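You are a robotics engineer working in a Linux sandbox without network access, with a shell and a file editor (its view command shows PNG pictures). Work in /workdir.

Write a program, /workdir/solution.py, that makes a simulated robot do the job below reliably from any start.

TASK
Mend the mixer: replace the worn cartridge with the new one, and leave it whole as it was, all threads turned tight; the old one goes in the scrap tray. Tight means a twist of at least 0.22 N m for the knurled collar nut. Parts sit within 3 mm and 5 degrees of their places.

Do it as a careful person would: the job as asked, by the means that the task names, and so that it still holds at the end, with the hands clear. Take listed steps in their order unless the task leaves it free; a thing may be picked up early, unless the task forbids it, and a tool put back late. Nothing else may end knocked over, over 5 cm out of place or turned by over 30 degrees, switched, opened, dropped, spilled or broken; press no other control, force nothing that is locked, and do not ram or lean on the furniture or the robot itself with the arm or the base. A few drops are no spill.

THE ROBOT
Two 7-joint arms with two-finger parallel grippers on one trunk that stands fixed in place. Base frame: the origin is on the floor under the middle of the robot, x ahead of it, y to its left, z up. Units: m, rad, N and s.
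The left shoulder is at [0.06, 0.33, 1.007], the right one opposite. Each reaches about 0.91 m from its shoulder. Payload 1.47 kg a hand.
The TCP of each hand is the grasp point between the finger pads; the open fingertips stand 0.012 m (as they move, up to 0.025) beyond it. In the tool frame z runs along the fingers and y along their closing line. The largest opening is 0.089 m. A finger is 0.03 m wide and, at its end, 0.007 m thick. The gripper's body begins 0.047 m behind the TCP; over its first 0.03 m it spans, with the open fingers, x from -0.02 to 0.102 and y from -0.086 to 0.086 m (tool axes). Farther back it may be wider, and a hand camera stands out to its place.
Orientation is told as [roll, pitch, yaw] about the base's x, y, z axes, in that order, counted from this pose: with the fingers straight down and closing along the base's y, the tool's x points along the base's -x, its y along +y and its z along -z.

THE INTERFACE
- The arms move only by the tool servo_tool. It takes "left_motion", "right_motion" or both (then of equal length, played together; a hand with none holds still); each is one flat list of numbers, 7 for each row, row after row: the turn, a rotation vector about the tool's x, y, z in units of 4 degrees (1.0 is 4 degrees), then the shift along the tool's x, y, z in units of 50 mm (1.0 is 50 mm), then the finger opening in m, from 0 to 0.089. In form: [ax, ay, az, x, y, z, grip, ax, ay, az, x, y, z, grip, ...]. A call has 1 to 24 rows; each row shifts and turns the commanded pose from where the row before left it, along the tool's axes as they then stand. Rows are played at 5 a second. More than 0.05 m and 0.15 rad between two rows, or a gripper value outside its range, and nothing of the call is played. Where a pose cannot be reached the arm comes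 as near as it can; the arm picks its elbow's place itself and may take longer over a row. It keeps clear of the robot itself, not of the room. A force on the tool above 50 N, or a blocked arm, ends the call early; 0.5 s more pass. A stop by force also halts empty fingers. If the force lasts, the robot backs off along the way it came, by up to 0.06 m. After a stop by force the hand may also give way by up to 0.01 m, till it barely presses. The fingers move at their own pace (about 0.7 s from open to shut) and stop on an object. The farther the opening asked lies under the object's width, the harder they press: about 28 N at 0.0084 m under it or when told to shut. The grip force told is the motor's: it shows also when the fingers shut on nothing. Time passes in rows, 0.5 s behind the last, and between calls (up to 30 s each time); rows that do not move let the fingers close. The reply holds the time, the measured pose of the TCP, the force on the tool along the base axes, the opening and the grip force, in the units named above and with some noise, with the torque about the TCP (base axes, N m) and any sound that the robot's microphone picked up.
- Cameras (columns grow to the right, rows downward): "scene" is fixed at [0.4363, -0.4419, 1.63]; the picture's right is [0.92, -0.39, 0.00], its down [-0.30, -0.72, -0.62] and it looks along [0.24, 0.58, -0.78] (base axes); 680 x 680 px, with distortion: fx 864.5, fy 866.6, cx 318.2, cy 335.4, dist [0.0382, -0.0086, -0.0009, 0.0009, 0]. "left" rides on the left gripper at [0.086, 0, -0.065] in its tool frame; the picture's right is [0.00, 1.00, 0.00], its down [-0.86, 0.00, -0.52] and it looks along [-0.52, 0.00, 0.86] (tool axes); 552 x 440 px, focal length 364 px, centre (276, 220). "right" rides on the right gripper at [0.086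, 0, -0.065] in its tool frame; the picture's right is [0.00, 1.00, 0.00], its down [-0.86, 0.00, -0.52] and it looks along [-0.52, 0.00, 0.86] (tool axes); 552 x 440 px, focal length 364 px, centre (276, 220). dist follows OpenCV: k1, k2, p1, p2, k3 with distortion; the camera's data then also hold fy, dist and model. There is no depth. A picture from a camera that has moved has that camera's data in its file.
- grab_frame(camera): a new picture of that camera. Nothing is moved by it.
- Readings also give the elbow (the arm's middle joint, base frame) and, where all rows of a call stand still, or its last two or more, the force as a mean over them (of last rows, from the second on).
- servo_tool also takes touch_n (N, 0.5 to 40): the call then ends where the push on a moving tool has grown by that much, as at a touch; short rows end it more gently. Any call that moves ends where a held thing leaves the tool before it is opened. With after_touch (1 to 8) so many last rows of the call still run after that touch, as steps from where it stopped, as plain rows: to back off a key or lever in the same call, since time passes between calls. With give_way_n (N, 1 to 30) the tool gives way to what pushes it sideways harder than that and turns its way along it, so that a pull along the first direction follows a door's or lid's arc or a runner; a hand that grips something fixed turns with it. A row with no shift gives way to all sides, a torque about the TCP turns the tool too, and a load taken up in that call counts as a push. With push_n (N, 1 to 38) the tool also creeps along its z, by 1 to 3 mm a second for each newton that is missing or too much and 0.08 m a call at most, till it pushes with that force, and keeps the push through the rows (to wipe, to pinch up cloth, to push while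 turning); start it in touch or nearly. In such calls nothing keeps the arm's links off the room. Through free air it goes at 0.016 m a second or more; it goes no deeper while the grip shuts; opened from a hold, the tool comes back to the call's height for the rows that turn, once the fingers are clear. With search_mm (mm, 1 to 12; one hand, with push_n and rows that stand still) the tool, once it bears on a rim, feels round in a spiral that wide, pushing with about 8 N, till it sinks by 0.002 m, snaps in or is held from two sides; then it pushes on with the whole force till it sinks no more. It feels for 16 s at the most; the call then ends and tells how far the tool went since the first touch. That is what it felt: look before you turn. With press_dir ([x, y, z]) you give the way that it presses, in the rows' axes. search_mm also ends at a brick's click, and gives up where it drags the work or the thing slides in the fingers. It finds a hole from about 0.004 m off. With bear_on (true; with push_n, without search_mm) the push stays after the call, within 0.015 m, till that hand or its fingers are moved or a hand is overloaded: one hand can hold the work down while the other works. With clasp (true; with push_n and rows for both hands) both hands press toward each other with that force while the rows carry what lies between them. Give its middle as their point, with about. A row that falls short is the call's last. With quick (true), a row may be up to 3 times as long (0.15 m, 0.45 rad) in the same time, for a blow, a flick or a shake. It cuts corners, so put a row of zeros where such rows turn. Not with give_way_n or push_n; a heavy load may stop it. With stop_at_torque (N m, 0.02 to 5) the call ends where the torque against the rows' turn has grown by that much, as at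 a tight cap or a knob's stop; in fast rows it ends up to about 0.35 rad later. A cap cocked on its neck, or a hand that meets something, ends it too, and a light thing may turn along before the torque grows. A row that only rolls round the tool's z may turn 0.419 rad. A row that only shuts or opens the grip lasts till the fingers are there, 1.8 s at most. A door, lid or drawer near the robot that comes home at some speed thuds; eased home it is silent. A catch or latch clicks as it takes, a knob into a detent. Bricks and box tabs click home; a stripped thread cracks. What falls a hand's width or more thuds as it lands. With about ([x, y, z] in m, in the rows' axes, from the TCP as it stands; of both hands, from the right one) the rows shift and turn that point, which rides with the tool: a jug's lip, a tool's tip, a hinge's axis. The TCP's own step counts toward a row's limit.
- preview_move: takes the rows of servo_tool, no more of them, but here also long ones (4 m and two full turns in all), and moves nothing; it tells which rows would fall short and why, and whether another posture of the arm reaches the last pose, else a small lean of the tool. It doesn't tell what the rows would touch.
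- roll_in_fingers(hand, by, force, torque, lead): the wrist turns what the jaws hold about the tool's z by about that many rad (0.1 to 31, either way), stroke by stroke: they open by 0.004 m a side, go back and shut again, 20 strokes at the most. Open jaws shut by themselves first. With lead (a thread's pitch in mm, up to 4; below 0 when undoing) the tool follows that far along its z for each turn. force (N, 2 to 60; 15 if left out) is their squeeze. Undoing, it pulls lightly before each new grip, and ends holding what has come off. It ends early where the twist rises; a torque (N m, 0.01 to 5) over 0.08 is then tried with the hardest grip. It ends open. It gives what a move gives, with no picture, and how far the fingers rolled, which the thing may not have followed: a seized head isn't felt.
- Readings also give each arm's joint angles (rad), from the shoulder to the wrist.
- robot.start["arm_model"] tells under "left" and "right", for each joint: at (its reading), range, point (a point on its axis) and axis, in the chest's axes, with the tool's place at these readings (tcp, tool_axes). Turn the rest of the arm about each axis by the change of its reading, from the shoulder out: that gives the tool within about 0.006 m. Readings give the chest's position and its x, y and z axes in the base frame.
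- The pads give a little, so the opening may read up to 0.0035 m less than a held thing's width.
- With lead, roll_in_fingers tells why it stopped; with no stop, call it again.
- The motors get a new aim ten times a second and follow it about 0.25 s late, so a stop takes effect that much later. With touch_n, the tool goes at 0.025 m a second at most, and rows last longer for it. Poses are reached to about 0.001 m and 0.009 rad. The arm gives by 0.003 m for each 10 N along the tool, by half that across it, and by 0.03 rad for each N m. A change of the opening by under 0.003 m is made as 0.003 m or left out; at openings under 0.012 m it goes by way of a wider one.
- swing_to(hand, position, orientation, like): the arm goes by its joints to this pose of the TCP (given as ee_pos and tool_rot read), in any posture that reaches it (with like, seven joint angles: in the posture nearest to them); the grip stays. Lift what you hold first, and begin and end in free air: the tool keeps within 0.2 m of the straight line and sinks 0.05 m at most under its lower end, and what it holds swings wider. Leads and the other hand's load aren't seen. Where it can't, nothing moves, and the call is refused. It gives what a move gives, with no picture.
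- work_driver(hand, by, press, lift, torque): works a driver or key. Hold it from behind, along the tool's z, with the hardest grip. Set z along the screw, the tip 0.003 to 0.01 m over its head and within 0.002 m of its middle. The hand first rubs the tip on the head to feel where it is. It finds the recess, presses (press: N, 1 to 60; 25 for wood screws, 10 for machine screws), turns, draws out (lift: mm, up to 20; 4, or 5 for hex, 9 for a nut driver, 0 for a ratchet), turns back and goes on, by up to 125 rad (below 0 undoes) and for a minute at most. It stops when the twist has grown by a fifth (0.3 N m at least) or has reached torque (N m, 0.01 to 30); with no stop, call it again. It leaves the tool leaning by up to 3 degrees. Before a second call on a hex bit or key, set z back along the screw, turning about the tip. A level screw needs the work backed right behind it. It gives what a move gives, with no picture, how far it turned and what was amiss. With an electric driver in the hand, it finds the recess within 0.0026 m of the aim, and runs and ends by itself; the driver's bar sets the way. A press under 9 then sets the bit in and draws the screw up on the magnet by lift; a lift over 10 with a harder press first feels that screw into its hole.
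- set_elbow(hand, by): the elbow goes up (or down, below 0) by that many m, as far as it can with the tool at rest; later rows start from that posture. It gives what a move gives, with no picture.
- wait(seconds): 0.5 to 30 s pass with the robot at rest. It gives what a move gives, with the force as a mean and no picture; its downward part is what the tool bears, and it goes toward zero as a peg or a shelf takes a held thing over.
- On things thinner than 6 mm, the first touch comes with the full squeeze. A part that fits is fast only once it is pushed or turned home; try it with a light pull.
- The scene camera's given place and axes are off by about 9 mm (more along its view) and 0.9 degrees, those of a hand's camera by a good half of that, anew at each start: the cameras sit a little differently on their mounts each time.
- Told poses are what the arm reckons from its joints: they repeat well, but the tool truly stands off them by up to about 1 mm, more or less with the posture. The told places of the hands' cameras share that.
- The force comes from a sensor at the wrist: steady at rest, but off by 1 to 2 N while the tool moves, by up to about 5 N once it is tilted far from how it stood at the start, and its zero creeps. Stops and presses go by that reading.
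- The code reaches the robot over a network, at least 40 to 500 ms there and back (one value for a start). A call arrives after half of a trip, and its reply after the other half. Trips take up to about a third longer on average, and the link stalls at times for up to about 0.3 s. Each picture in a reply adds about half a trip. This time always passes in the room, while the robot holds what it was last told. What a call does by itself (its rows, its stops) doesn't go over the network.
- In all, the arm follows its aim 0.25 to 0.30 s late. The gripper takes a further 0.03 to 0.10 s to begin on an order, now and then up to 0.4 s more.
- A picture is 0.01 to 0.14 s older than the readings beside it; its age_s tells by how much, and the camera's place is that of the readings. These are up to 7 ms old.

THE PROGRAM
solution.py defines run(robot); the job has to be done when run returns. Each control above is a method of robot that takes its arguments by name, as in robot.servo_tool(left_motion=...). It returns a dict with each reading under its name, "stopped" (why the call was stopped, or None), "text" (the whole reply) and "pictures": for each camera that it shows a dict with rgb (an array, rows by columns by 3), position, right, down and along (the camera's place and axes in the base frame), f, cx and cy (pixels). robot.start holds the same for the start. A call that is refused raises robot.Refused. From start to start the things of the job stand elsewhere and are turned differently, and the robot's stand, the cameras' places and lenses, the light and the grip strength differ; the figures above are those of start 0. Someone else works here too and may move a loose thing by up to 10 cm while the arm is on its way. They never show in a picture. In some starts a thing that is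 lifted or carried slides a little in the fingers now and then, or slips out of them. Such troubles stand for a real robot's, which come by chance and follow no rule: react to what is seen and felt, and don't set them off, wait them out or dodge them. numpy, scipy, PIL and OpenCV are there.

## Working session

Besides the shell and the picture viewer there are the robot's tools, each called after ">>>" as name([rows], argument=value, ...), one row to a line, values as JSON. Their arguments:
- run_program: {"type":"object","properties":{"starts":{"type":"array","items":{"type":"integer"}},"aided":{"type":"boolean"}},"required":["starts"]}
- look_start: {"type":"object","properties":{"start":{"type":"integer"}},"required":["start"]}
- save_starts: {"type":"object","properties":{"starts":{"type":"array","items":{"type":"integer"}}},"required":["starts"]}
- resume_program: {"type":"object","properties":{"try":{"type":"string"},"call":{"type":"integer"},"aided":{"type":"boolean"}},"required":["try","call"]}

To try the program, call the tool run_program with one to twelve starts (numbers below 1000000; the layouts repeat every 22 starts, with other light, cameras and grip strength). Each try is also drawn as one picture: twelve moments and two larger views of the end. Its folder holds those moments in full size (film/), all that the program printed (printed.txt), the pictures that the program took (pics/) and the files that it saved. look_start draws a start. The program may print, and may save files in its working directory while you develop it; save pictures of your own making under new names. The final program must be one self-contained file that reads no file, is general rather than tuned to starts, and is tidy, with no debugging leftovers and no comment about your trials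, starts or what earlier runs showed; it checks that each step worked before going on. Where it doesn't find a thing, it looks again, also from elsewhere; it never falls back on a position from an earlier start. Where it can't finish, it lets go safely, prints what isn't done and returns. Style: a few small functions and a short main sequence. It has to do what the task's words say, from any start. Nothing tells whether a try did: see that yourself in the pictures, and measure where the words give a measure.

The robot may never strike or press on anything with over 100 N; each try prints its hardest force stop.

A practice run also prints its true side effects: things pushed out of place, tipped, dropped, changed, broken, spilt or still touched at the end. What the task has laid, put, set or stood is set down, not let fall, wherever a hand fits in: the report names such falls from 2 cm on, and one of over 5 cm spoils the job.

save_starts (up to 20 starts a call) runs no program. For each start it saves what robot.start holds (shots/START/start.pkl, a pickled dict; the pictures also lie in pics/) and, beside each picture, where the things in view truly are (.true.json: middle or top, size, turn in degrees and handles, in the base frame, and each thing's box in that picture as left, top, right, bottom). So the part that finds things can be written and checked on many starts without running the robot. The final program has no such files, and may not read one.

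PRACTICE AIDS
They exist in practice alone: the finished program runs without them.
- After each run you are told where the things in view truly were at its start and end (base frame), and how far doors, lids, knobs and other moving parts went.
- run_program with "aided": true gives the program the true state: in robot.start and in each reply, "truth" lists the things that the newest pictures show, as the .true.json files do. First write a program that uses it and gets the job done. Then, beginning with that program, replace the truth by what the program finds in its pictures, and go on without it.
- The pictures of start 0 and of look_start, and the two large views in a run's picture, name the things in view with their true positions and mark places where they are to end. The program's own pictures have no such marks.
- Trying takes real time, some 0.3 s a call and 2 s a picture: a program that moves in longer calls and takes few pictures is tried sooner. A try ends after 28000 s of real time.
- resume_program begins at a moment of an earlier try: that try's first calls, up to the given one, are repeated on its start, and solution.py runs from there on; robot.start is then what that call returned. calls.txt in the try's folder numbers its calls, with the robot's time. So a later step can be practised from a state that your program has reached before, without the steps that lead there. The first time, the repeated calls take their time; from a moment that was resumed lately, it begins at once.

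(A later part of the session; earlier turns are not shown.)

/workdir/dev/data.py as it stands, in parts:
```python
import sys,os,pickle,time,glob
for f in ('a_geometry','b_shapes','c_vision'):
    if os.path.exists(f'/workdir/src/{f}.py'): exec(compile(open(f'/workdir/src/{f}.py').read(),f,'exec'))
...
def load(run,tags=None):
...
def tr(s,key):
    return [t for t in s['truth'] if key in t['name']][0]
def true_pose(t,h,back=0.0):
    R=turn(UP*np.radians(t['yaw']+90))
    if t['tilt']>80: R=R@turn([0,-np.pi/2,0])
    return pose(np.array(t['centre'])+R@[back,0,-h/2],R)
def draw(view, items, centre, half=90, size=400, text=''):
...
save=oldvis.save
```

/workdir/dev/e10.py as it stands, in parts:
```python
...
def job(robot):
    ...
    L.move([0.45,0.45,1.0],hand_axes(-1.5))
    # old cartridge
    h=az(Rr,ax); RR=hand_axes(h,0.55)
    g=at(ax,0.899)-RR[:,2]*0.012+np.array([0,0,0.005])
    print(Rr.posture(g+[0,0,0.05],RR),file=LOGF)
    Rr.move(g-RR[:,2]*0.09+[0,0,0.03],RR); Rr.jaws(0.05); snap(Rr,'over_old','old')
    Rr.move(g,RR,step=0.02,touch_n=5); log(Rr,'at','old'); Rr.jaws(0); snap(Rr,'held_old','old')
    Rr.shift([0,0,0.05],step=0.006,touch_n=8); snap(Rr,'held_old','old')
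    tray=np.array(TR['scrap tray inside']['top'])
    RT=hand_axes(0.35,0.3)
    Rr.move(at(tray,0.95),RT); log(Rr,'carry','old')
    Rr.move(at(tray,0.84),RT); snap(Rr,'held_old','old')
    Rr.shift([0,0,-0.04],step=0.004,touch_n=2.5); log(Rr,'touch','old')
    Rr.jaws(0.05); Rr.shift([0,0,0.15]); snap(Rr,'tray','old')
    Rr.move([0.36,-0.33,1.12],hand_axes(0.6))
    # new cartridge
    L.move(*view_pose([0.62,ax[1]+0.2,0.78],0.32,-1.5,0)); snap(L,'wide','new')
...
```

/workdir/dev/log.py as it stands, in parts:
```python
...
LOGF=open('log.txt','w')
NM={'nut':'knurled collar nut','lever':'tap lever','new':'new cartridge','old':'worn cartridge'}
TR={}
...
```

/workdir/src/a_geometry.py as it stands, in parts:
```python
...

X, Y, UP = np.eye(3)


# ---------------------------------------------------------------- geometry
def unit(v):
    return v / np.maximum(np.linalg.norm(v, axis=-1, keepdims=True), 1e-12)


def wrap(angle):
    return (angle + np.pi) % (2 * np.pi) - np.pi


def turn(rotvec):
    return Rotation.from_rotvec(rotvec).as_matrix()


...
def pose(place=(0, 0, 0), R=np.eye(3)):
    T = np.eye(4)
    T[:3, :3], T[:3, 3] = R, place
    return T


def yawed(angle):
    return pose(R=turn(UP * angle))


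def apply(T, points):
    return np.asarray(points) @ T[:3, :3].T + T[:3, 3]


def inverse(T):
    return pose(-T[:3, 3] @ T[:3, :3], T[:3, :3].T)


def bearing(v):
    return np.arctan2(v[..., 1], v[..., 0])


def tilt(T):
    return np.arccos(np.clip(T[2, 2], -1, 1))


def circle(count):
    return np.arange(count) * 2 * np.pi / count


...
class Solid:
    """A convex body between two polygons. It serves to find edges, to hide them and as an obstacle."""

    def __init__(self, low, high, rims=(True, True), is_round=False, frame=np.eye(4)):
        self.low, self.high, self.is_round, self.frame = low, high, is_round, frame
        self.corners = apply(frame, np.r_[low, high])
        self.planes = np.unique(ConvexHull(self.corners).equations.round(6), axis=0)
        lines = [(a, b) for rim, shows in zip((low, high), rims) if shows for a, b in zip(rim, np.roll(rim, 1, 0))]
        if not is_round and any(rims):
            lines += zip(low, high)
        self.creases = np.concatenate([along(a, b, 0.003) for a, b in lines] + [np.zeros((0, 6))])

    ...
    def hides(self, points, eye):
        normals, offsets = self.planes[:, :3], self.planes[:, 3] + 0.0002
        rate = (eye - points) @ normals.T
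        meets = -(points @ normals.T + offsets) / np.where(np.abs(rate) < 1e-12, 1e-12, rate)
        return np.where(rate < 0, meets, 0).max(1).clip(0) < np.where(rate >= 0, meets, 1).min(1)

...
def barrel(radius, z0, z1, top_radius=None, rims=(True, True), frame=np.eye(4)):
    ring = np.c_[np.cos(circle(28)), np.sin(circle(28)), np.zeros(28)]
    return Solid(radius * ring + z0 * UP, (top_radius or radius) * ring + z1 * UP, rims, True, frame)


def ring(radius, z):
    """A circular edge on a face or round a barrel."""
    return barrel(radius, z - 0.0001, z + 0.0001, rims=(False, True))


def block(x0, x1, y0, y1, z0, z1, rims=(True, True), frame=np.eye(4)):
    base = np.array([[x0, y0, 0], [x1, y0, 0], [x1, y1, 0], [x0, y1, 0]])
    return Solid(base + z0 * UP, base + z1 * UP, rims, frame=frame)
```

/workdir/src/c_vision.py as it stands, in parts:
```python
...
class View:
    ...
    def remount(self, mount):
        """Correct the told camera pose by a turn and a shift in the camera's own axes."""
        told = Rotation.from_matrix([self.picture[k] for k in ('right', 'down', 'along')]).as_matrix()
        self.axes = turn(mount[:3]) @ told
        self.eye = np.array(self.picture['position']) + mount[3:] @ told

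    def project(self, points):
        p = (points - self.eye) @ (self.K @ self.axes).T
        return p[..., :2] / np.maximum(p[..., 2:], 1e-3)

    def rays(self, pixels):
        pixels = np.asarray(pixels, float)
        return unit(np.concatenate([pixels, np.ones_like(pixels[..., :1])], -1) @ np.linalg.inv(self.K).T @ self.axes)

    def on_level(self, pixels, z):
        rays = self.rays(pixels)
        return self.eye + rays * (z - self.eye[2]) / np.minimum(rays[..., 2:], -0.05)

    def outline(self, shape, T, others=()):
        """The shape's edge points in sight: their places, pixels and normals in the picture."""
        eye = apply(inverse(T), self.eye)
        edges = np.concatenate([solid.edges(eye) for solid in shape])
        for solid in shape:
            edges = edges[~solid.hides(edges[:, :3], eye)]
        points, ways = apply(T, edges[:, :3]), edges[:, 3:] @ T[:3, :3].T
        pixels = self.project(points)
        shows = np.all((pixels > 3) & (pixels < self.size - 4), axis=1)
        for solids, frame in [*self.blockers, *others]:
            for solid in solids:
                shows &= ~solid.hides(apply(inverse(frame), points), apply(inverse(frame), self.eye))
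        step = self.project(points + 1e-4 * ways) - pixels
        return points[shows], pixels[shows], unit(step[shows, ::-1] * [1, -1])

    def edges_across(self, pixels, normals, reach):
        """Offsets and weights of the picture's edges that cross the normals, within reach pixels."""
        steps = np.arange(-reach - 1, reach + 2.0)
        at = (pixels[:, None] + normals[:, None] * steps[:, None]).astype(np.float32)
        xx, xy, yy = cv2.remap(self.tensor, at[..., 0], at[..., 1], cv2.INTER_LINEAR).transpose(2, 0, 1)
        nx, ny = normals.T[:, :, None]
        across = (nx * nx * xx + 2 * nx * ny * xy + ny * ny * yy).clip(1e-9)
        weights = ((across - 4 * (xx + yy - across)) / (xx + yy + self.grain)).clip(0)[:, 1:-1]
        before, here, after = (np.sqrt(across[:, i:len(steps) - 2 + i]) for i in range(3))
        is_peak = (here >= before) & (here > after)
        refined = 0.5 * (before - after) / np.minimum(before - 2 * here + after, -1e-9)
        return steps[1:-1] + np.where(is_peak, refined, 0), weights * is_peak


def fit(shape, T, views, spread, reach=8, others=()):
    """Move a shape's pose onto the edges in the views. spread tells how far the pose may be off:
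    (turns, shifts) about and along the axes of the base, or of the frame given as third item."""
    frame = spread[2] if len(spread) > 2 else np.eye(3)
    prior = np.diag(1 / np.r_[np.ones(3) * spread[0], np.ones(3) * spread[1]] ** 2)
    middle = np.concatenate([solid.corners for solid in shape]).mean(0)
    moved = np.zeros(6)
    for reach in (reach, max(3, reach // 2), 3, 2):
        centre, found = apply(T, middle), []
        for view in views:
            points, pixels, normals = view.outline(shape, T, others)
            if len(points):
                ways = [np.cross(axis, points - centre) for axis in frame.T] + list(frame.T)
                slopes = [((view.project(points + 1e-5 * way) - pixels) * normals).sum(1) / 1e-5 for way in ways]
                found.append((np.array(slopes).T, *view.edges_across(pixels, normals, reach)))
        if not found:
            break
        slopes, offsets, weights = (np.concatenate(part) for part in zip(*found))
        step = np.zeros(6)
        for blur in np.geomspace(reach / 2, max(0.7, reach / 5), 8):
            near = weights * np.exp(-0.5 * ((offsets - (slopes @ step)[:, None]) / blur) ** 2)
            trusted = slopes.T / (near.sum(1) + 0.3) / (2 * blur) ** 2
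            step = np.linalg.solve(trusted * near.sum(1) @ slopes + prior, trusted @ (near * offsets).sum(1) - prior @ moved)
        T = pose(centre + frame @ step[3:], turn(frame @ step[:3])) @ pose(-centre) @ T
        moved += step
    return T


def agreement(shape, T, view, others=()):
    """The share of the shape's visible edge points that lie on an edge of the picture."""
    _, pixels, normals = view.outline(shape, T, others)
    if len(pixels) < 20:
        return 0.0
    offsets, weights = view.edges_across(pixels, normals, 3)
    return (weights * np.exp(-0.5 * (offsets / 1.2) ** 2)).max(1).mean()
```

View /tmp/m.png

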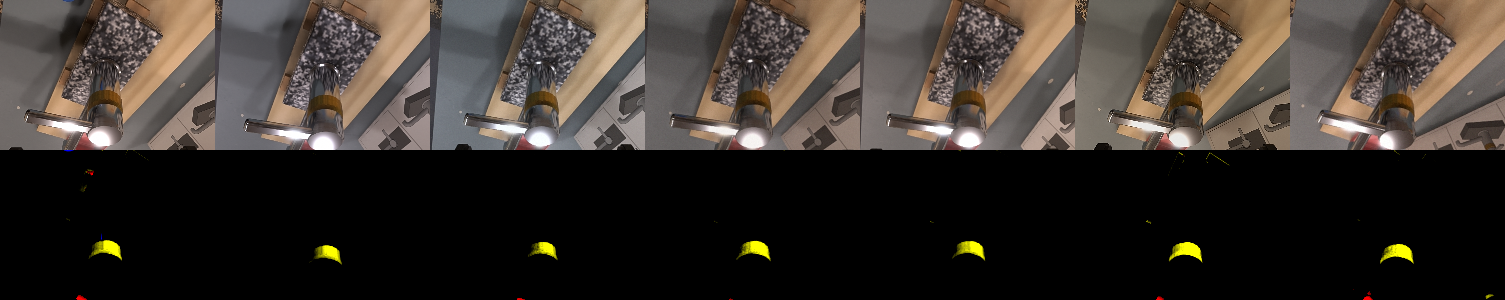

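```bash
cd /workdir; cat > src/b_shapes.py <<'E'

def rod(a, b, radius):
    way = unit(np.subtract(b, a))
    side = unit(np.cross(way, [0.3, 0.4, 0.5]))
    frame = pose(a, np.c_[side, np.cross(way, side), way])
    return barrel(radius, 0, np.linalg.norm(np.subtract(b, a)), rims=NO_RIM, frame=frame)


def distance(bodies, points):
    """Distance from each point to the nearest of the bodies, which are (shape, pose) pairs."""
    least = np.full(points.shape[:-1], np.inf)
    for shape, T in bodies:
        local = apply(inverse(T), points)
        corners = np.concatenate([solid.corners for solid in shape])
        near = np.all((local > corners.min(0) - 0.12) & (local < corners.max(0) + 0.12), axis=-1)
        if near.any():
            least[near] = np.min([least[near]] + [solid.distance(local[near]) for solid in shape], axis=0)
    return least


# ---------------------------------------------------------------- the hand

WIDE_OPEN = 0.089
CAMERA_AT, CAMERA_ALONG = np.array([0.086, 0, -0.065]), np.array([-0.517, 0, 0.856])


def hand_axes(heading, lean=0.0):
    """Fingers down and the camera toward heading; lean swings the fingers to the camera's side."""
    return turn(UP * heading) @ turn(-Y * lean) @ np.diag([1.0, -1.0, -1.0])


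def tip_reach(gap):
    """How far the fingertips stand beyond the TCP at this opening."""
    return np.interp(gap, [0.024, 0.035, 0.05, 0.07, 0.089], [0.025, 0.0244, 0.0229, 0.0186, 0.012])


def fingers(gap):
    """The two fingers in the tool frame, as far as they hide things from the camera."""
    def section(z, thick, side):
        return np.array([[x, side * (gap / 2 + y), z] for x, y in [(-0.016, 0), (0.016, 0), (0.016, thick), (-0.016, thick)]])
    return [Solid(section(tip_reach(gap) - 0.06, 0.028, side), section(tip_reach(gap), 0.008, side)) for side in (-1, 1)]


def hand_balls(gap):
    """Balls (x, y, z, radius) in the tool frame that stand for the fingers, the gripper and the wrist."""
    balls = [(x, side * (gap / 2 + y), tip_reach(gap) - back, 0) for x in (-0.015, 0, 0.015) for side in (-1, 1)
             for back, thick in [(0, 0.007), (0.012, 0.008), (0.025, 0.015), (0.042, 0.028)] for y in (0, thick)]
    balls += [(0, y, -0.062, 0.02) for y in np.linspace(-1, 1, 5) * (gap / 2 + 0.024)]
    balls += [(x, y, -0.067, 0.02) for x in (0.04, 0.082) for y in (-0.035, 0, 0.035)]
    balls += [(0.07, 0, -0.11, 0.035), (0, -0.02, -0.115, 0.045), (0, 0.02, -0.115, 0.045),
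              (0, 0, -0.17, 0.052), (0, 0, -0.23, 0.06), (0, 0, -0.29, 0.06)]
    return np.array(balls)


# ---------------------------------------------------------------- the things of the job

Grasp = namedtuple('Grasp', 'pose width cost')


def grasps(lowest, width, spins, most_lean=np.pi / 2, cost=0.0, frame=np.eye(4)):
    """Hand poses that close across a part's z axis, the fingers' lowest corner at the height lowest."""
    found = []
    leans = [lean for lean in np.linspace(-np.pi / 2, np.pi / 2, 17) if abs(lean) <= most_lean + 1e-6]
    for spin, lean in itertools.product(spins, leans):
        R, side = hand_axes(spin, lean), 1 if lean >= 0 else -1
        behind_axis = np.interp(abs(lean), [0, 0.3, 0.8, np.pi / 2], [0.015, 0.008, 0, -0.01])
        corner = lowest * UP - side * behind_axis * turn(UP * spin)[:, 0]
        tcp = corner + side * 0.015 * R[:, 0] - tip_reach(width) * R[:, 2]
        found.append(Grasp(frame @ pose(tcp, R), width, cost))
    return found


class Part:
    """A loose thing: its shape, its colour, the ways it can rest and be held, and its seat on the mixer.
    The part's origin lies on its axis at its lower end."""

    def __init__(self, name, shape, colour, rests, holds=(), seat=None, spins=circle(24)):
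        self.name, self.shape, self.colour, self.seat, self.spins = name, shape, colour, seat, spins
        self.corners = np.concatenate([solid.corners for solid in shape])
        self.middle = (self.corners.min(0) + self.corners.max(0)) / 2
        self.rests = [[self.resting(turn(UP * yaw) @ R) for yaw in yaws] for R, yaws in rests]
        self.grasps = [g for g in holds if self.room_for(g) > 0.001]

    def resting(self, R):
        """The pose in which the part, so turned, lies on the plane z = 0 with its middle over the origin."""
        return pose([*-(R @ self.middle)[:2], -(self.corners @ R[2]).min()], R)

    def room_for(self, grasp):
        balls = hand_balls(grasp.width + 0.008)
        return (distance([(self.shape, inverse(grasp.pose))], balls[:, :3]) - balls[:, 3]).min()


def blue(r, g, b):
    return (b - r) / (r + b + 0.04) > 0.3


def gold(r, g, b):
    return ((r - b) / (r + b + 0.04) > 0.5) & (g > 0.5 * r)


def red(r, g, b):
    return ((r - b) / (r + b + 0.04) > 0.35) & (g < 0.45 * r)


# The mixer's frame lies on the table under its axis; the lever points along -x and the spout along -y.
BOARD_TOP, HOLDER_TOP, SLAB_TOP, RIM, STEM_TOP, PITCH = 0.012, 0.022, 0.0485, 0.146, 0.186, 0.0015
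SLAB = block(-0.05, 0.05, -0.1, 0.1, BOARD_TOP, SLAB_TOP, TOP_RIM)
MIXER = [SLAB, barrel(0.024, SLAB_TOP, 0.132, rims=NO_RIM), barrel(0.021, 0.132, RIM, rims=TOP_RIM),
         rod((0, 0, 0.08), (0, -0.15, 0.124), 0.01), rod((0, -0.15, 0.124), (0, -0.178, 0.116), 0.01),
         rod((0, -0.173, 0.12), (0, -0.17, 0.088), 0.011)]
BOARD = [block(-0.065, 0.135, -0.29, 0.29, 0, BOARD_TOP, TOP_RIM), block(-0.035, 0.105, 0.216, 0.27, BOARD_TOP, HOLDER_TOP, TOP_RIM),
         block(-0.063, 0.063, -0.08, 0.08, BOARD_TOP, 0.026, NO_RIM), block(-0.02, 0.02, -0.113, 0.113, BOARD_TOP, 0.026, NO_RIM)]
TABLE = [block(-0.19, 0.6, -0.8, 0.8, -0.05, 0)]
LEAFLET = [block(0, 0.2, -0.35, 0.35, 0, 0.28, frame=pose((0.145, 0, 0), turn(0.25 * Y)))]

HANDLE = pose((-0.022, 0, 0.0292), turn(0.15 * Y))
CARTRIDGE = [barrel(0.0175, 0.005, 0.039), barrel(0.0125, 0.039, 0.054), block(-0.0045, 0.0045, -0.0045, 0.0045, 0.054, 0.074),
             *(barrel(0.002, 0, 0.005, rims=NO_RIM, frame=pose((0, y, 0))) for y in (-0.009, 0.009))]
CARTRIDGE_RESTS = [(np.eye(3), circle(16)[:4]), (turn(Y * np.pi / 2), circle(32)), (turn(Y * 0.27), circle(12))]
FLIPPED = pose(R=turn(X * np.pi))

LEVER = Part('lever', [barrel(0.024, 0, 0.032, rims=LOW_RIM), barrel(0.024, 0.032, 0.0355, 0.0212, TOP_RIM),
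                       block(-0.073, 0, -0.0055, 0.0055, -0.004, 0.004, frame=HANDLE),
                       *(rod(apply(HANDLE, [0, y, 0]), apply(HANDLE, [-0.071, y, 0]), 0.004) for y in (-0.0042, 0.0042))],
             None, [(np.eye(3), circle(48)), (turn(X * np.pi) @ turn(Y * -0.07), circle(48))]
             + [(turn(X * side * np.pi / 2) @ turn(UP * side * 0.18), circle(48)) for side in (-1, 1)],
             grasps(0.003, 0.048, np.add.outer([0, np.pi], [-0.4, -0.2, 0, 0.2, 0.4]).ravel(), 1.2), seat=0.159, spins=[0.0])
NUT = Part('collar nut', [barrel(0.0253, 0, 0.0195, rims=LOW_RIM), barrel(0.0253, 0.0195, 0.024, 0.0215, TOP_RIM),
                          ring(0.0133, 0.024), ring(0.0215, 0)],
           gold, [(np.eye(3), [0]), (turn(X * np.pi), [0]), (turn(Y * np.pi / 2), circle(24))],
           grasps(0.003, 0.0506, circle(36)), seat=0.132)
NEW = Part('new cartridge', CARTRIDGE, blue, CARTRIDGE_RESTS, grasps(0.024, 0.035, circle(36)), seat=0.112)
WORN = Part('worn cartridge', CARTRIDGE, None, CARTRIDGE_RESTS,
            grasps(0.056, 0.009, circle(4), 1.0, cost=0.3) + grasps(0.0415, 0.025, circle(36), 0.8, cost=0.9)
            + grasps(0.016, 0.035, circle(36)), seat=0.112)
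TRAY = Part('scrap tray', [block(-0.055, 0.055, -0.055, 0.055, 0, 0.004, NO_RIM)]
            + [block(0.051, 0.055, -0.05, 0.05, 0, 0.028, TOP_RIM, yawed(angle)) for angle in circle(4)],
            red, [(np.eye(3), circle(48)[:12])])

E
python3 - <<'E'
s=open('/workdir/src/a_geometry.py').read()
s=s.replace("X, Y, UP = np.eye(3)\n","X, Y, UP = np.eye(3)\nBOTH_RIMS, LOW_RIM, TOP_RIM, NO_RIM = (True, True), (True, False), (False, True), (False, False)\n")
s=s.replace("rims=(True, True)","rims=BOTH_RIMS").replace("rims=(False, True)","rims=TOP_RIM")
open('/workdir/src/a_geometry.py','w').write(s)
s=open('/workdir/src/c_vision.py').read()
s=s.replace('''weights * is_peak

''','''weights * is_peak

    def nearness(self):
        """For eight directions, how much nearer each pixel lies to an edge of that direction than is usual there."""
        if self.chamfer is None:
            xx, xy, yy = self.tensor.transpose(2, 0, 1)
            angle, strength = 0.5 * np.arctan2(2 * xy, xx - yy), xx + yy
            rows, columns = np.indices(angle.shape, dtype=np.float32)
            is_edge = strength > self.grain
            for side in (-1, 1):
                is_edge &= strength >= cv2.remap(strength, columns + side * np.cos(angle), rows + side * np.sin(angle), cv2.INTER_LINEAR)
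            maps = []
            for direction in circle(8):
                others = ~(is_edge & (np.abs(wrap(2 * angle - direction)) < 0.65))
                near = np.exp(-0.5 * (cv2.distanceTransform(others.astype(np.uint8), cv2.DIST_L2, 3) / 2.5) ** 2)
                maps.append(np.pad(near - 0.8 * cv2.GaussianBlur(near, (0, 0), 9), 100))
            self.chamfer = np.array(maps)
        return self.chamfer

    def blobs(self, colour, most=4):
        """The middles of the largest patches of a colour."""
        mask = cv2.morphologyEx(colour(*self.smooth.transpose(2, 0, 1)).astype(np.uint8), cv2.MORPH_OPEN, np.ones((3, 3)))
        _, _, stats, middles = cv2.connectedComponentsWithStats(cv2.dilate(mask, np.ones((7, 7))))
        areas = stats[1:, cv2.CC_STAT_AREA]
        return [middles[1 + i] for i in np.argsort(-areas)[:most] if areas[i] > 150]


def match(shape, T, view, width):
    """Slide a shape's outline over the picture by up to width pixels; give the best score and pose."""
    points, pixels, normals = view.outline(shape, T, blocked=False)
    if len(points) < 20:
        return -1.0, T
    maps, some = view.nearness(), np.linspace(0, len(points) - 1, min(len(points), 90)).astype(int)
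    columns, rows = pixels[some].round().astype(int).T + 100
    directions = np.round(bearing(normals[some]) / (np.pi / 8)).astype(int) % 8
    scores = sum(maps[d, r - width:r + width + 1:2, c - width:c + width + 1:2] for d, r, c in zip(directions, rows, columns))
    shift = 2 * np.array(np.unravel_index(scores.argmax(), scores.shape)[::-1]) - width
    middle = points.mean(0)
    return scores.max() / len(some), pose(view.on_level(view.project(middle) + shift, middle[2]) - middle) @ T

''')
s=s.replace("def outline(self, shape, T, others=()):","def outline(self, shape, T, others=(), blocked=True):").replace("for solids, frame in [*self.blockers, *others]:\n            for solid in solids:\n                shows &= ~solid.hides(apply(inverse(frame), points), apply(inverse(frame), self.eye))","for solids, frame in [*self.blockers, *others] if blocked else ():\n            local, eye = apply(inverse(frame), points), apply(inverse(frame), self.eye)\n            for solid in solids:\n                shows &= ~solid.hides(local, eye)")
a=s.index('def agreement')
s=s[:a]+'''def agreement(shape, T, view, others=()):
    """The share of the shape's visible edge points that lie on an edge of the picture, beyond chance."""
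    _, pixels, normals = view.outline(shape, T, others)
    if len(pixels) < 25:
        return 0.0
    offsets, weights = view.edges_across(pixels, normals, 10)
    hits = [(weights * np.exp(-0.5 * ((offsets - at) / 1.2) ** 2)).max(1).mean() for at in (0, -8, -5, 5, 8)]
    return hits[0] - np.mean(hits[1:])


def ray_gaps(a, b, pixels_a, pixels_b):
    """By how many pixels the rays through matched points of two views miss each other."""
    rays_a, rays_b, base = a.rays(pixels_a), b.rays(pixels_b), unit(b.eye - a.eye)
    across_a, across_b = np.cross(base, rays_a), np.cross(base, rays_b)
    return a.K[0, 0] * (across_a * rays_b).sum(1) / np.sqrt((across_a ** 2 + across_b ** 2).sum(1))


def calibrate(views, known=()):
    """Find how a camera really sits on its mount, from the points that its views share with each other and with known views."""
    sift = cv2.SIFT_create(1200, contrastThreshold=0.02)
    everything = [*known, *views]
    features = [sift.detectAndCompute(cv2.cvtColor(view.rgb, cv2.COLOR_RGB2GRAY), None) for view in everything]
    pairs = []
    for i, j in itertools.combinations(range(len(everything)), 2):
        (keys_a, marks_a), (keys_b, marks_b) = features[i], features[j]
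        if j < len(known) or min(len(keys_a), len(keys_b)) < 8:
            continue
        good = [m for m, n in cv2.BFMatcher().knnMatch(marks_a, marks_b, k=2) if m.distance < 0.75 * n.distance]
        if len(good) >= 8:
            a = np.array([keys_a[m.queryIdx].pt for m in good]) - 0.25
            b = np.array([keys_b[m.trainIdx].pt for m in good]) - 0.25
            keep = (np.abs(ray_gaps(everything[i], everything[j], a, b)) < 30) & (np.linalg.norm(a - b, axis=1) > 2)
            pairs.append((everything[i], everything[j], a[keep], b[keep]))

    def misfit(mount):
        for view in views:
            view.remount(mount)
        return np.concatenate([mount * 30] + [ray_gaps(*pair) for pair in pairs])

    mount = np.zeros(6)
    for scale in (4, 1.5, 0.5):
        mount = least_squares(misfit, mount, loss='cauchy', f_scale=scale, x_scale=0.01).x
    misfit(mount)
    return mount


def meeting_point(views, pixels):
    """The point nearest to the rays through these pixels, and how far it lies from them."""
    across = [np.eye(3) - np.outer(view.rays(p), view.rays(p)) for view, p in zip(views, pixels)]
    point = np.linalg.lstsq(sum(across), sum(A @ view.eye for A, view in zip(across, views)), rcond=None)[0]
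    return point, max(np.linalg.norm(A @ (point - view.eye)) for A, view in zip(across, views))

'''
open('/workdir/src/c_vision.py','w').write(s)
E
cat > src/d_scene.py <<'E'

# ---------------------------------------------------------------- what is known of the bench

class Setback(Exception):
    """A step did not work out; it may be tried again."""


class Bench:
    """The mixer's frame and the poses of the loose things that are at rest, as they were last seen."""

    def __init__(self):
        self.tap, self.places, self.hints = None, {}, {}

    def bodies(self, without=None):
        if self.tap is None:
            return []
        return [(MIXER, self.tap), (BOARD, self.tap)] + [(p.shape, T) for p, T in self.places.items() if p is not without]

    def blockers(self, without=None):
        return [body for body in self.bodies(without) if body[0] is not BOARD]

    def clearance(self, hands, balls, without=None):
        """How far a set of balls stays from everything, for each of many hand poses."""
        points = np.einsum('...ij,kj->...ki', hands[..., :3, :3], balls[:, :3]) + hands[..., None, :3, 3]
        bodies = self.bodies(without) + ([] if self.tap is None else [(TABLE, self.tap), (LEAFLET, self.tap)])
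        return (distance(bodies, points) - balls[:, 3]).min(-1)

    def level(self, point):
        """The height of the surface under a point."""
        x, y, _ = apply(inverse(self.tap), point)
        floors = [(SLAB, self.tap), (BOARD[0], self.tap), (BOARD[1], self.tap)]
        floors += [(TRAY.shape[0], self.places[TRAY])] if TRAY in self.places else []
        tops = [T[2, 3] + solid.corners[:, 2].max() for solid, T in floors
                if solid.distance(np.r_[apply(inverse(T), point)[:2], solid.corners[:, 2].mean()]) < 0]
        return max(tops + [self.tap[2, 3]])

    def cruise_level(self):
        """A height above everything that may stand about."""
        return self.tap[2, 3] + (0.07 if self.on_axis(NEW) else 0.1)

    def seat(self, part, spin=0.0, above=0.0):
        return self.tap @ pose(UP * (part.seat + above)) @ yawed(spin)

    def on_axis(self, part):
        """Whether the part sits somewhere on the mixer's column."""
        if part not in self.places or part.seat is None:
            return False
        x, y, z = apply(inverse(self.tap), self.places[part][:3, 3])
        return np.hypot(x, y) < 0.012 and z > 0.1

    def above_seat(self, part, T=None):
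        return (self.places[part] if T is None else T)[2, 3] - self.tap[2, 3] - part.seat

    def lose(self, part, point):
        self.places.pop(part, None)
        self.hints[part] = np.r_[point[:2], self.level(point) + 0.02]

    def guesses(self, part, view):
        """Poses of a part that might explain a picture, likely kinds first, in batches."""
        if part in self.places:
            yield [self.places[part]]
        if part.colour:
            spots = [(pixel, 24 if part is not TRAY else 60) for pixel in view.blobs(part.colour)]
        else:
            spots = [((u, v), 70) for u in np.linspace(70, view.size[0] - 70, 4) for v in np.linspace(70, view.size[1] - 90, 3)]
            spots += [(view.project(apply(self.tap, [0, y, SLAB_TOP + 0.02])), 70) for y in (-0.06, 0.06)]
        for rests in part.rests:
            found = []
            for (pixel, width), rest in itertools.product(spots, rests):
                T = self.lay(part, rest, view, pixel)
                if T is not None:
                    score, T = match(part.shape, T, view, width)
                    found.append((score, rest, view.project(apply(T, part.middle))))
            found.sort(key=lambda entry: -entry[0])
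            laid = [self.lay(part, rest, view, pixel) for _, rest, pixel in found[:8]]
            yield [T for T in laid if T is not None]
        if part.seat is not None:
            spin = bearing(self.places[part][:3, 0]) if part in self.places else 0
            yield [self.seat(part, angle, above) for above in (0.002, 0.008, 0.014, 0.024)
                   for angle in (circle(24) if part is LEVER else (spin, spin + np.pi / 4))]

    def lay(self, part, rest, view, pixel):
        """Lay a part down so that its middle shows at this pixel; None if that is off the table."""
        height = apply(rest, part.middle)[2]
        for level in self.tap[2, 3] + np.array([SLAB_TOP, HOLDER_TOP, BOARD_TOP + 0.004, BOARD_TOP, 0]):
            point = view.on_level(pixel, level + height)
            if self.level(point) > level - 0.002:
                break
        x, y, _ = apply(inverse(self.tap), point)
        return pose([*point[:2], level]) @ rest if -0.25 < x < 0.3 and abs(y) < 0.7 else None

    def refit(self, part, T, views, reach=8):
        """Fit a resting part's pose to the views. Gives the pose and its support in the worst view."""
        others = self.blockers(part)
        T = fit(part.shape, T, views, ([0.08, 0.08, 0.2], [0.01, 0.01, 0.002 * len(views)]), reach, others)
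        return T, min(agreement(part.shape, T, view, others) * self.colour_fits(part, T, view) for view in views)

    def colour_fits(self, part, T, view):
        _, pixels, _ = view.outline(part.shape, T, self.blockers(part))
        if len(pixels) == 0:
            return False
        columns, rows = (0.85 * pixels + 0.15 * pixels.mean(0)).astype(int).T
        shares = {colour: colour(*view.smooth[rows, columns].T).mean() for colour in (blue, gold)}
        if part.colour:
            return part.colour(*view.smooth[rows, columns].T).mean() > 0.2
        return max(shares.values()) < 0.45

    def candidates(self, part, view):
        """The poses that a single view supports, best first."""
        found = []
        for batch in self.guesses(part, view):
            found += [self.refit(part, T, [view]) for T in batch]
            if any(support > SURE for _, support in found):
                break
        best = []
        for T, support in sorted(found, key=lambda entry: -entry[1]):
            if support > LIKELY and all(np.abs(T - other)[:3, 2:].max() > 0.01 for other in best):
                best.append(T)
        return best[:4]

E
sed -i 's/^X, Y, UP = np.eye(3)$/X, Y, UP = np.eye(3)\nLIKELY, SEEN, SURE = 0.15, 0.2, 0.33/' src/a_geometry.py
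sed -i "s/for f in ('a_geometry','b_shapes','c_vision'):/for f in ('a_geometry','b_shapes','c_vision','d_scene'):/" dev/data.py
cat > /tmp/a.py <<'E'
t0=__import__('time').time()
exec(open('dev/data.py').read())
print('import',time.time()-t0,[len(p.grasps) for p in (LEVER,NUT,NEW,WORN)])
runs=['runs/012_start22','runs/012_start23']+sorted(glob.glob('runs/011_start*'))
ims=[]
for run in runs:
    S,V,m=load(run,('cart','new','nut','lever','wide'))
    c=tr(S[0],'nut')['centre']; B=Bench(); B.tap=pose((c[0],c[1],0.74))
    for s,v in zip(S,V):
        if v is None or s['tag']=='wide': continue
        part,key={'cart':(NEW,'new'),'new':(NEW,'new'),'nut':(NUT,'nut'),'lever':(LEVER,'lever')}[s['tag']]
        t0=time.time(); Ts=B.candidates(part,v); t=tr(s,key)
        if not Ts: print(run[-7:],key,'NONE'); continue
        T=Ts[0]; print(run[-7:],key,len(Ts),((apply(T,part.middle)-t['centre'])*1000).round(1),round(np.degrees(tilt(T))),t['tilt'],round(B.refit(part,T,[v])[1],2),round(time.time()-t0,1),end=' | ')
    print()
E
python3 /tmp/a.py
```

```text
import 1.1365292072296143 [98, 612, 612, 980]
start22 new 1 [ 0.8 -0.5 -0.2] 1 0 0.62 0.2 | start22 new 1 [ 0.3 -0.3 -0.4] 1 0 0.64 0.2 | start22 new 1 [ 0.1 -1.5 -0.7] 1 0 0.61 0.2 | start22 nut 1 [ 0.8 -0.3 -0.7] 1 0 0.73 0.1 | start22 nut 1 [ 0.1 -0.4 -0.5] 1 0 0.77 0.1 | start22 nut 1 [ 0.2 -0.9 -0.5] 1 0 0.66 0.1 | start22 lever 2 [ 0.4  0.4 -1.8] 0 0 0.46 1.3 | start22 lever 4 [ -20.8 -136.2   21.7] 5 0 0.55 1.3 | start22 lever 4 [ 0.5 -0.6 -3.2] 1 0 0.71 1.3 | 
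start23 new 2 [ 1.4  0.  -0.5] 95 90 0.53 0.3 | start23 new 4 [ 0.8 -0.2 -0.5] 96 90 0.66 0.3 | start23 new 2 [ 0.  -1.2 -1.9] 97 90 0.58 0.4 | start23 nut 1 [-0.6  6.  -0.8] 0 0 0.66 0.1 | start23 nut 1 [-0.6  1.5  0.7] 1 0 0.67 0.1 | start23 nut 1 [-0.9  1.   0.4] 1 0 0.62 0.1 | start23 lever NONE
start23 lever NONE
start23 lever 2 [-220.9  -77.7   -5.3] 82 0 0.46 1.3 | 
_start1 new 4 [ 1.5  0.3 -2. ] 96 90 0.46 0.3 | _start1 new 4 [ 1.1  0.1 -1.3] 93 90 0.49 0.3 | _start1 new 4 [ 0.   0.4 -1.8] 96 90 0.6 0.3 | _start1 new 3 [-0.2 -0.6 -2.1] 96 90 0.6 0.3 | 
start13 new 1 [ 0.1  0.5 -0.5] 1 0 0.55 0.1 | start13 new 1 [ 0.   0.5 -0.5] 1 0 0.6 0.1 | start13 new 1 [-0.3  0.4 -0.8] 1 0 0.6 0.1 | start13 new 1 [-0.1  0.1 -0.9] 1 0 0.53 0.1 | 
start14 new 1 [ 1.9  0.6 -1. ] 1 0 0.53 0.1 | start14 new 1 [ 2.   0.7 -1.1] 1 0 0.54 0.1 | start14 new 2 [ 1.5  0.3 -1. ] 1 0 0.52 0.1 | start14 new 1 [ 1.7  0.1 -0.5] 1 0 0.53 0.1 | 
_start7 new 1 [ 0.3  0.6 -0.2] 1 0 0.6 0.1 | _start7 new 1 [ 0.   0.6 -0. ] 1 0 0.6 0.1 | _start7 new 1 [-0.9  0.8 -0.5] 1 0 0.53 0.1 | _start7 new 1 [-1.2 -0.3 -0.5] 1 0 0.56 0.1 | 
_start8 new 4 [ 0.3  2.2 -0.7] 94 90 0.37 0.3 | _start8 new 4 [-0.1  1.6 -0.4] 92 90 0.41 0.3 | _start8 new 3 [0.1 1.2 0.6] 89 90 0.38 0.3 | _start8 new 2 [-0.9  0.5 -1.2] 96 90 0.48 0.3 | 
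```

```bash
cd /workdir; cat > /tmp/a.py <<'E'
exec(open('dev/data.py').read())
S,V,m=load('runs/012_start22'); S2,V2,m2=load('runs/012_start23'); S3,V3,m3=load('runs/011_start1')
ims=[]
for SS,VV,i,key in [(S2,V2,22,'new'),(S2,V2,24,'new'),(S3,V3,9,'new'),(S,V,15,'worn'),(S,V,19,'worn'),(S,V,20,'worn'),(S2,V2,26,'new'),(S2,V2,17,'worn')]:
    T=true_pose(tr(SS[i],key),0.074)
    ims.append(draw(VV[i],[(CARTRIDGE,T)] if i not in(19,20,17) else [],apply(T,[0,0,0.037]),half=60 if 'held' not in SS[i]['tag'] else 110))
save('/tmp/m.png',ims,4)
P=[]
for SS,VV,idx in [(S2,V2,[22,23,24]),(S3,V3,[9,10,11])]:
    T=fit(CARTRIDGE[:2],true_pose(tr(SS[idx[0]],'new'),0.074),[VV[i] for i in idx],([0.001,0.001,0.03],0.002),3); P+=[(VV[i],T) for i in idx]
for r,zs in ((0.0176,np.arange(0.002,0.016,0.0005)),(0.0176,np.arange(0.036,0.042,0.0005)),(0.0126,np.arange(0.05,0.058,0.0005))):
  out=[]
  for z in zs:
    t=[]
    for v,T in P:
        _,px,n=v.outline([ring(r,z)],T,[([barrel(r-0.0005,z-0.005,z+0.005)],T)]); o,w=v.edges_across(px,n,2); t+=list((w*np.exp(-0.5*(o/0.5)**2)).max(1))
    out.append(f'{z*1000:.1f}:{np.mean(t):.2f}')
  print(*out)
E
python3 /tmp/a.py
```

```text
2.0:0.00 2.5:0.00 3.0:0.02 3.5:0.12 4.0:0.20 4.5:0.20 5.0:0.16 5.5:0.12 6.0:0.10 6.5:0.09 7.0:0.09 7.5:0.11 8.0:0.30 8.5:0.67 9.0:0.23 9.5:0.03 10.0:0.02 10.5:0.10 11.0:0.55 11.5:0.43 12.0:0.08 12.5:0.04 13.0:0.04 13.5:0.04 14.0:0.06 14.5:0.09 15.0:0.11 15.5:0.10
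36.0:0.11 36.5:0.11 37.0:0.11 37.5:0.12 38.0:0.12 38.5:0.12 39.0:0.11 39.5:0.14 40.0:0.33 40.5:0.57 41.0:0.23 41.5:0.06 42.0:0.03
50.0:0.09 50.5:0.09 51.0:0.10 51.5:0.11 52.0:0.12 52.5:0.14 53.0:0.20 53.5:0.34 54.0:0.46 54.5:0.24 55.0:0.07 55.5:0.05 56.0:0.01 56.5:0.01 57.0:0.02 57.5:0.02
```

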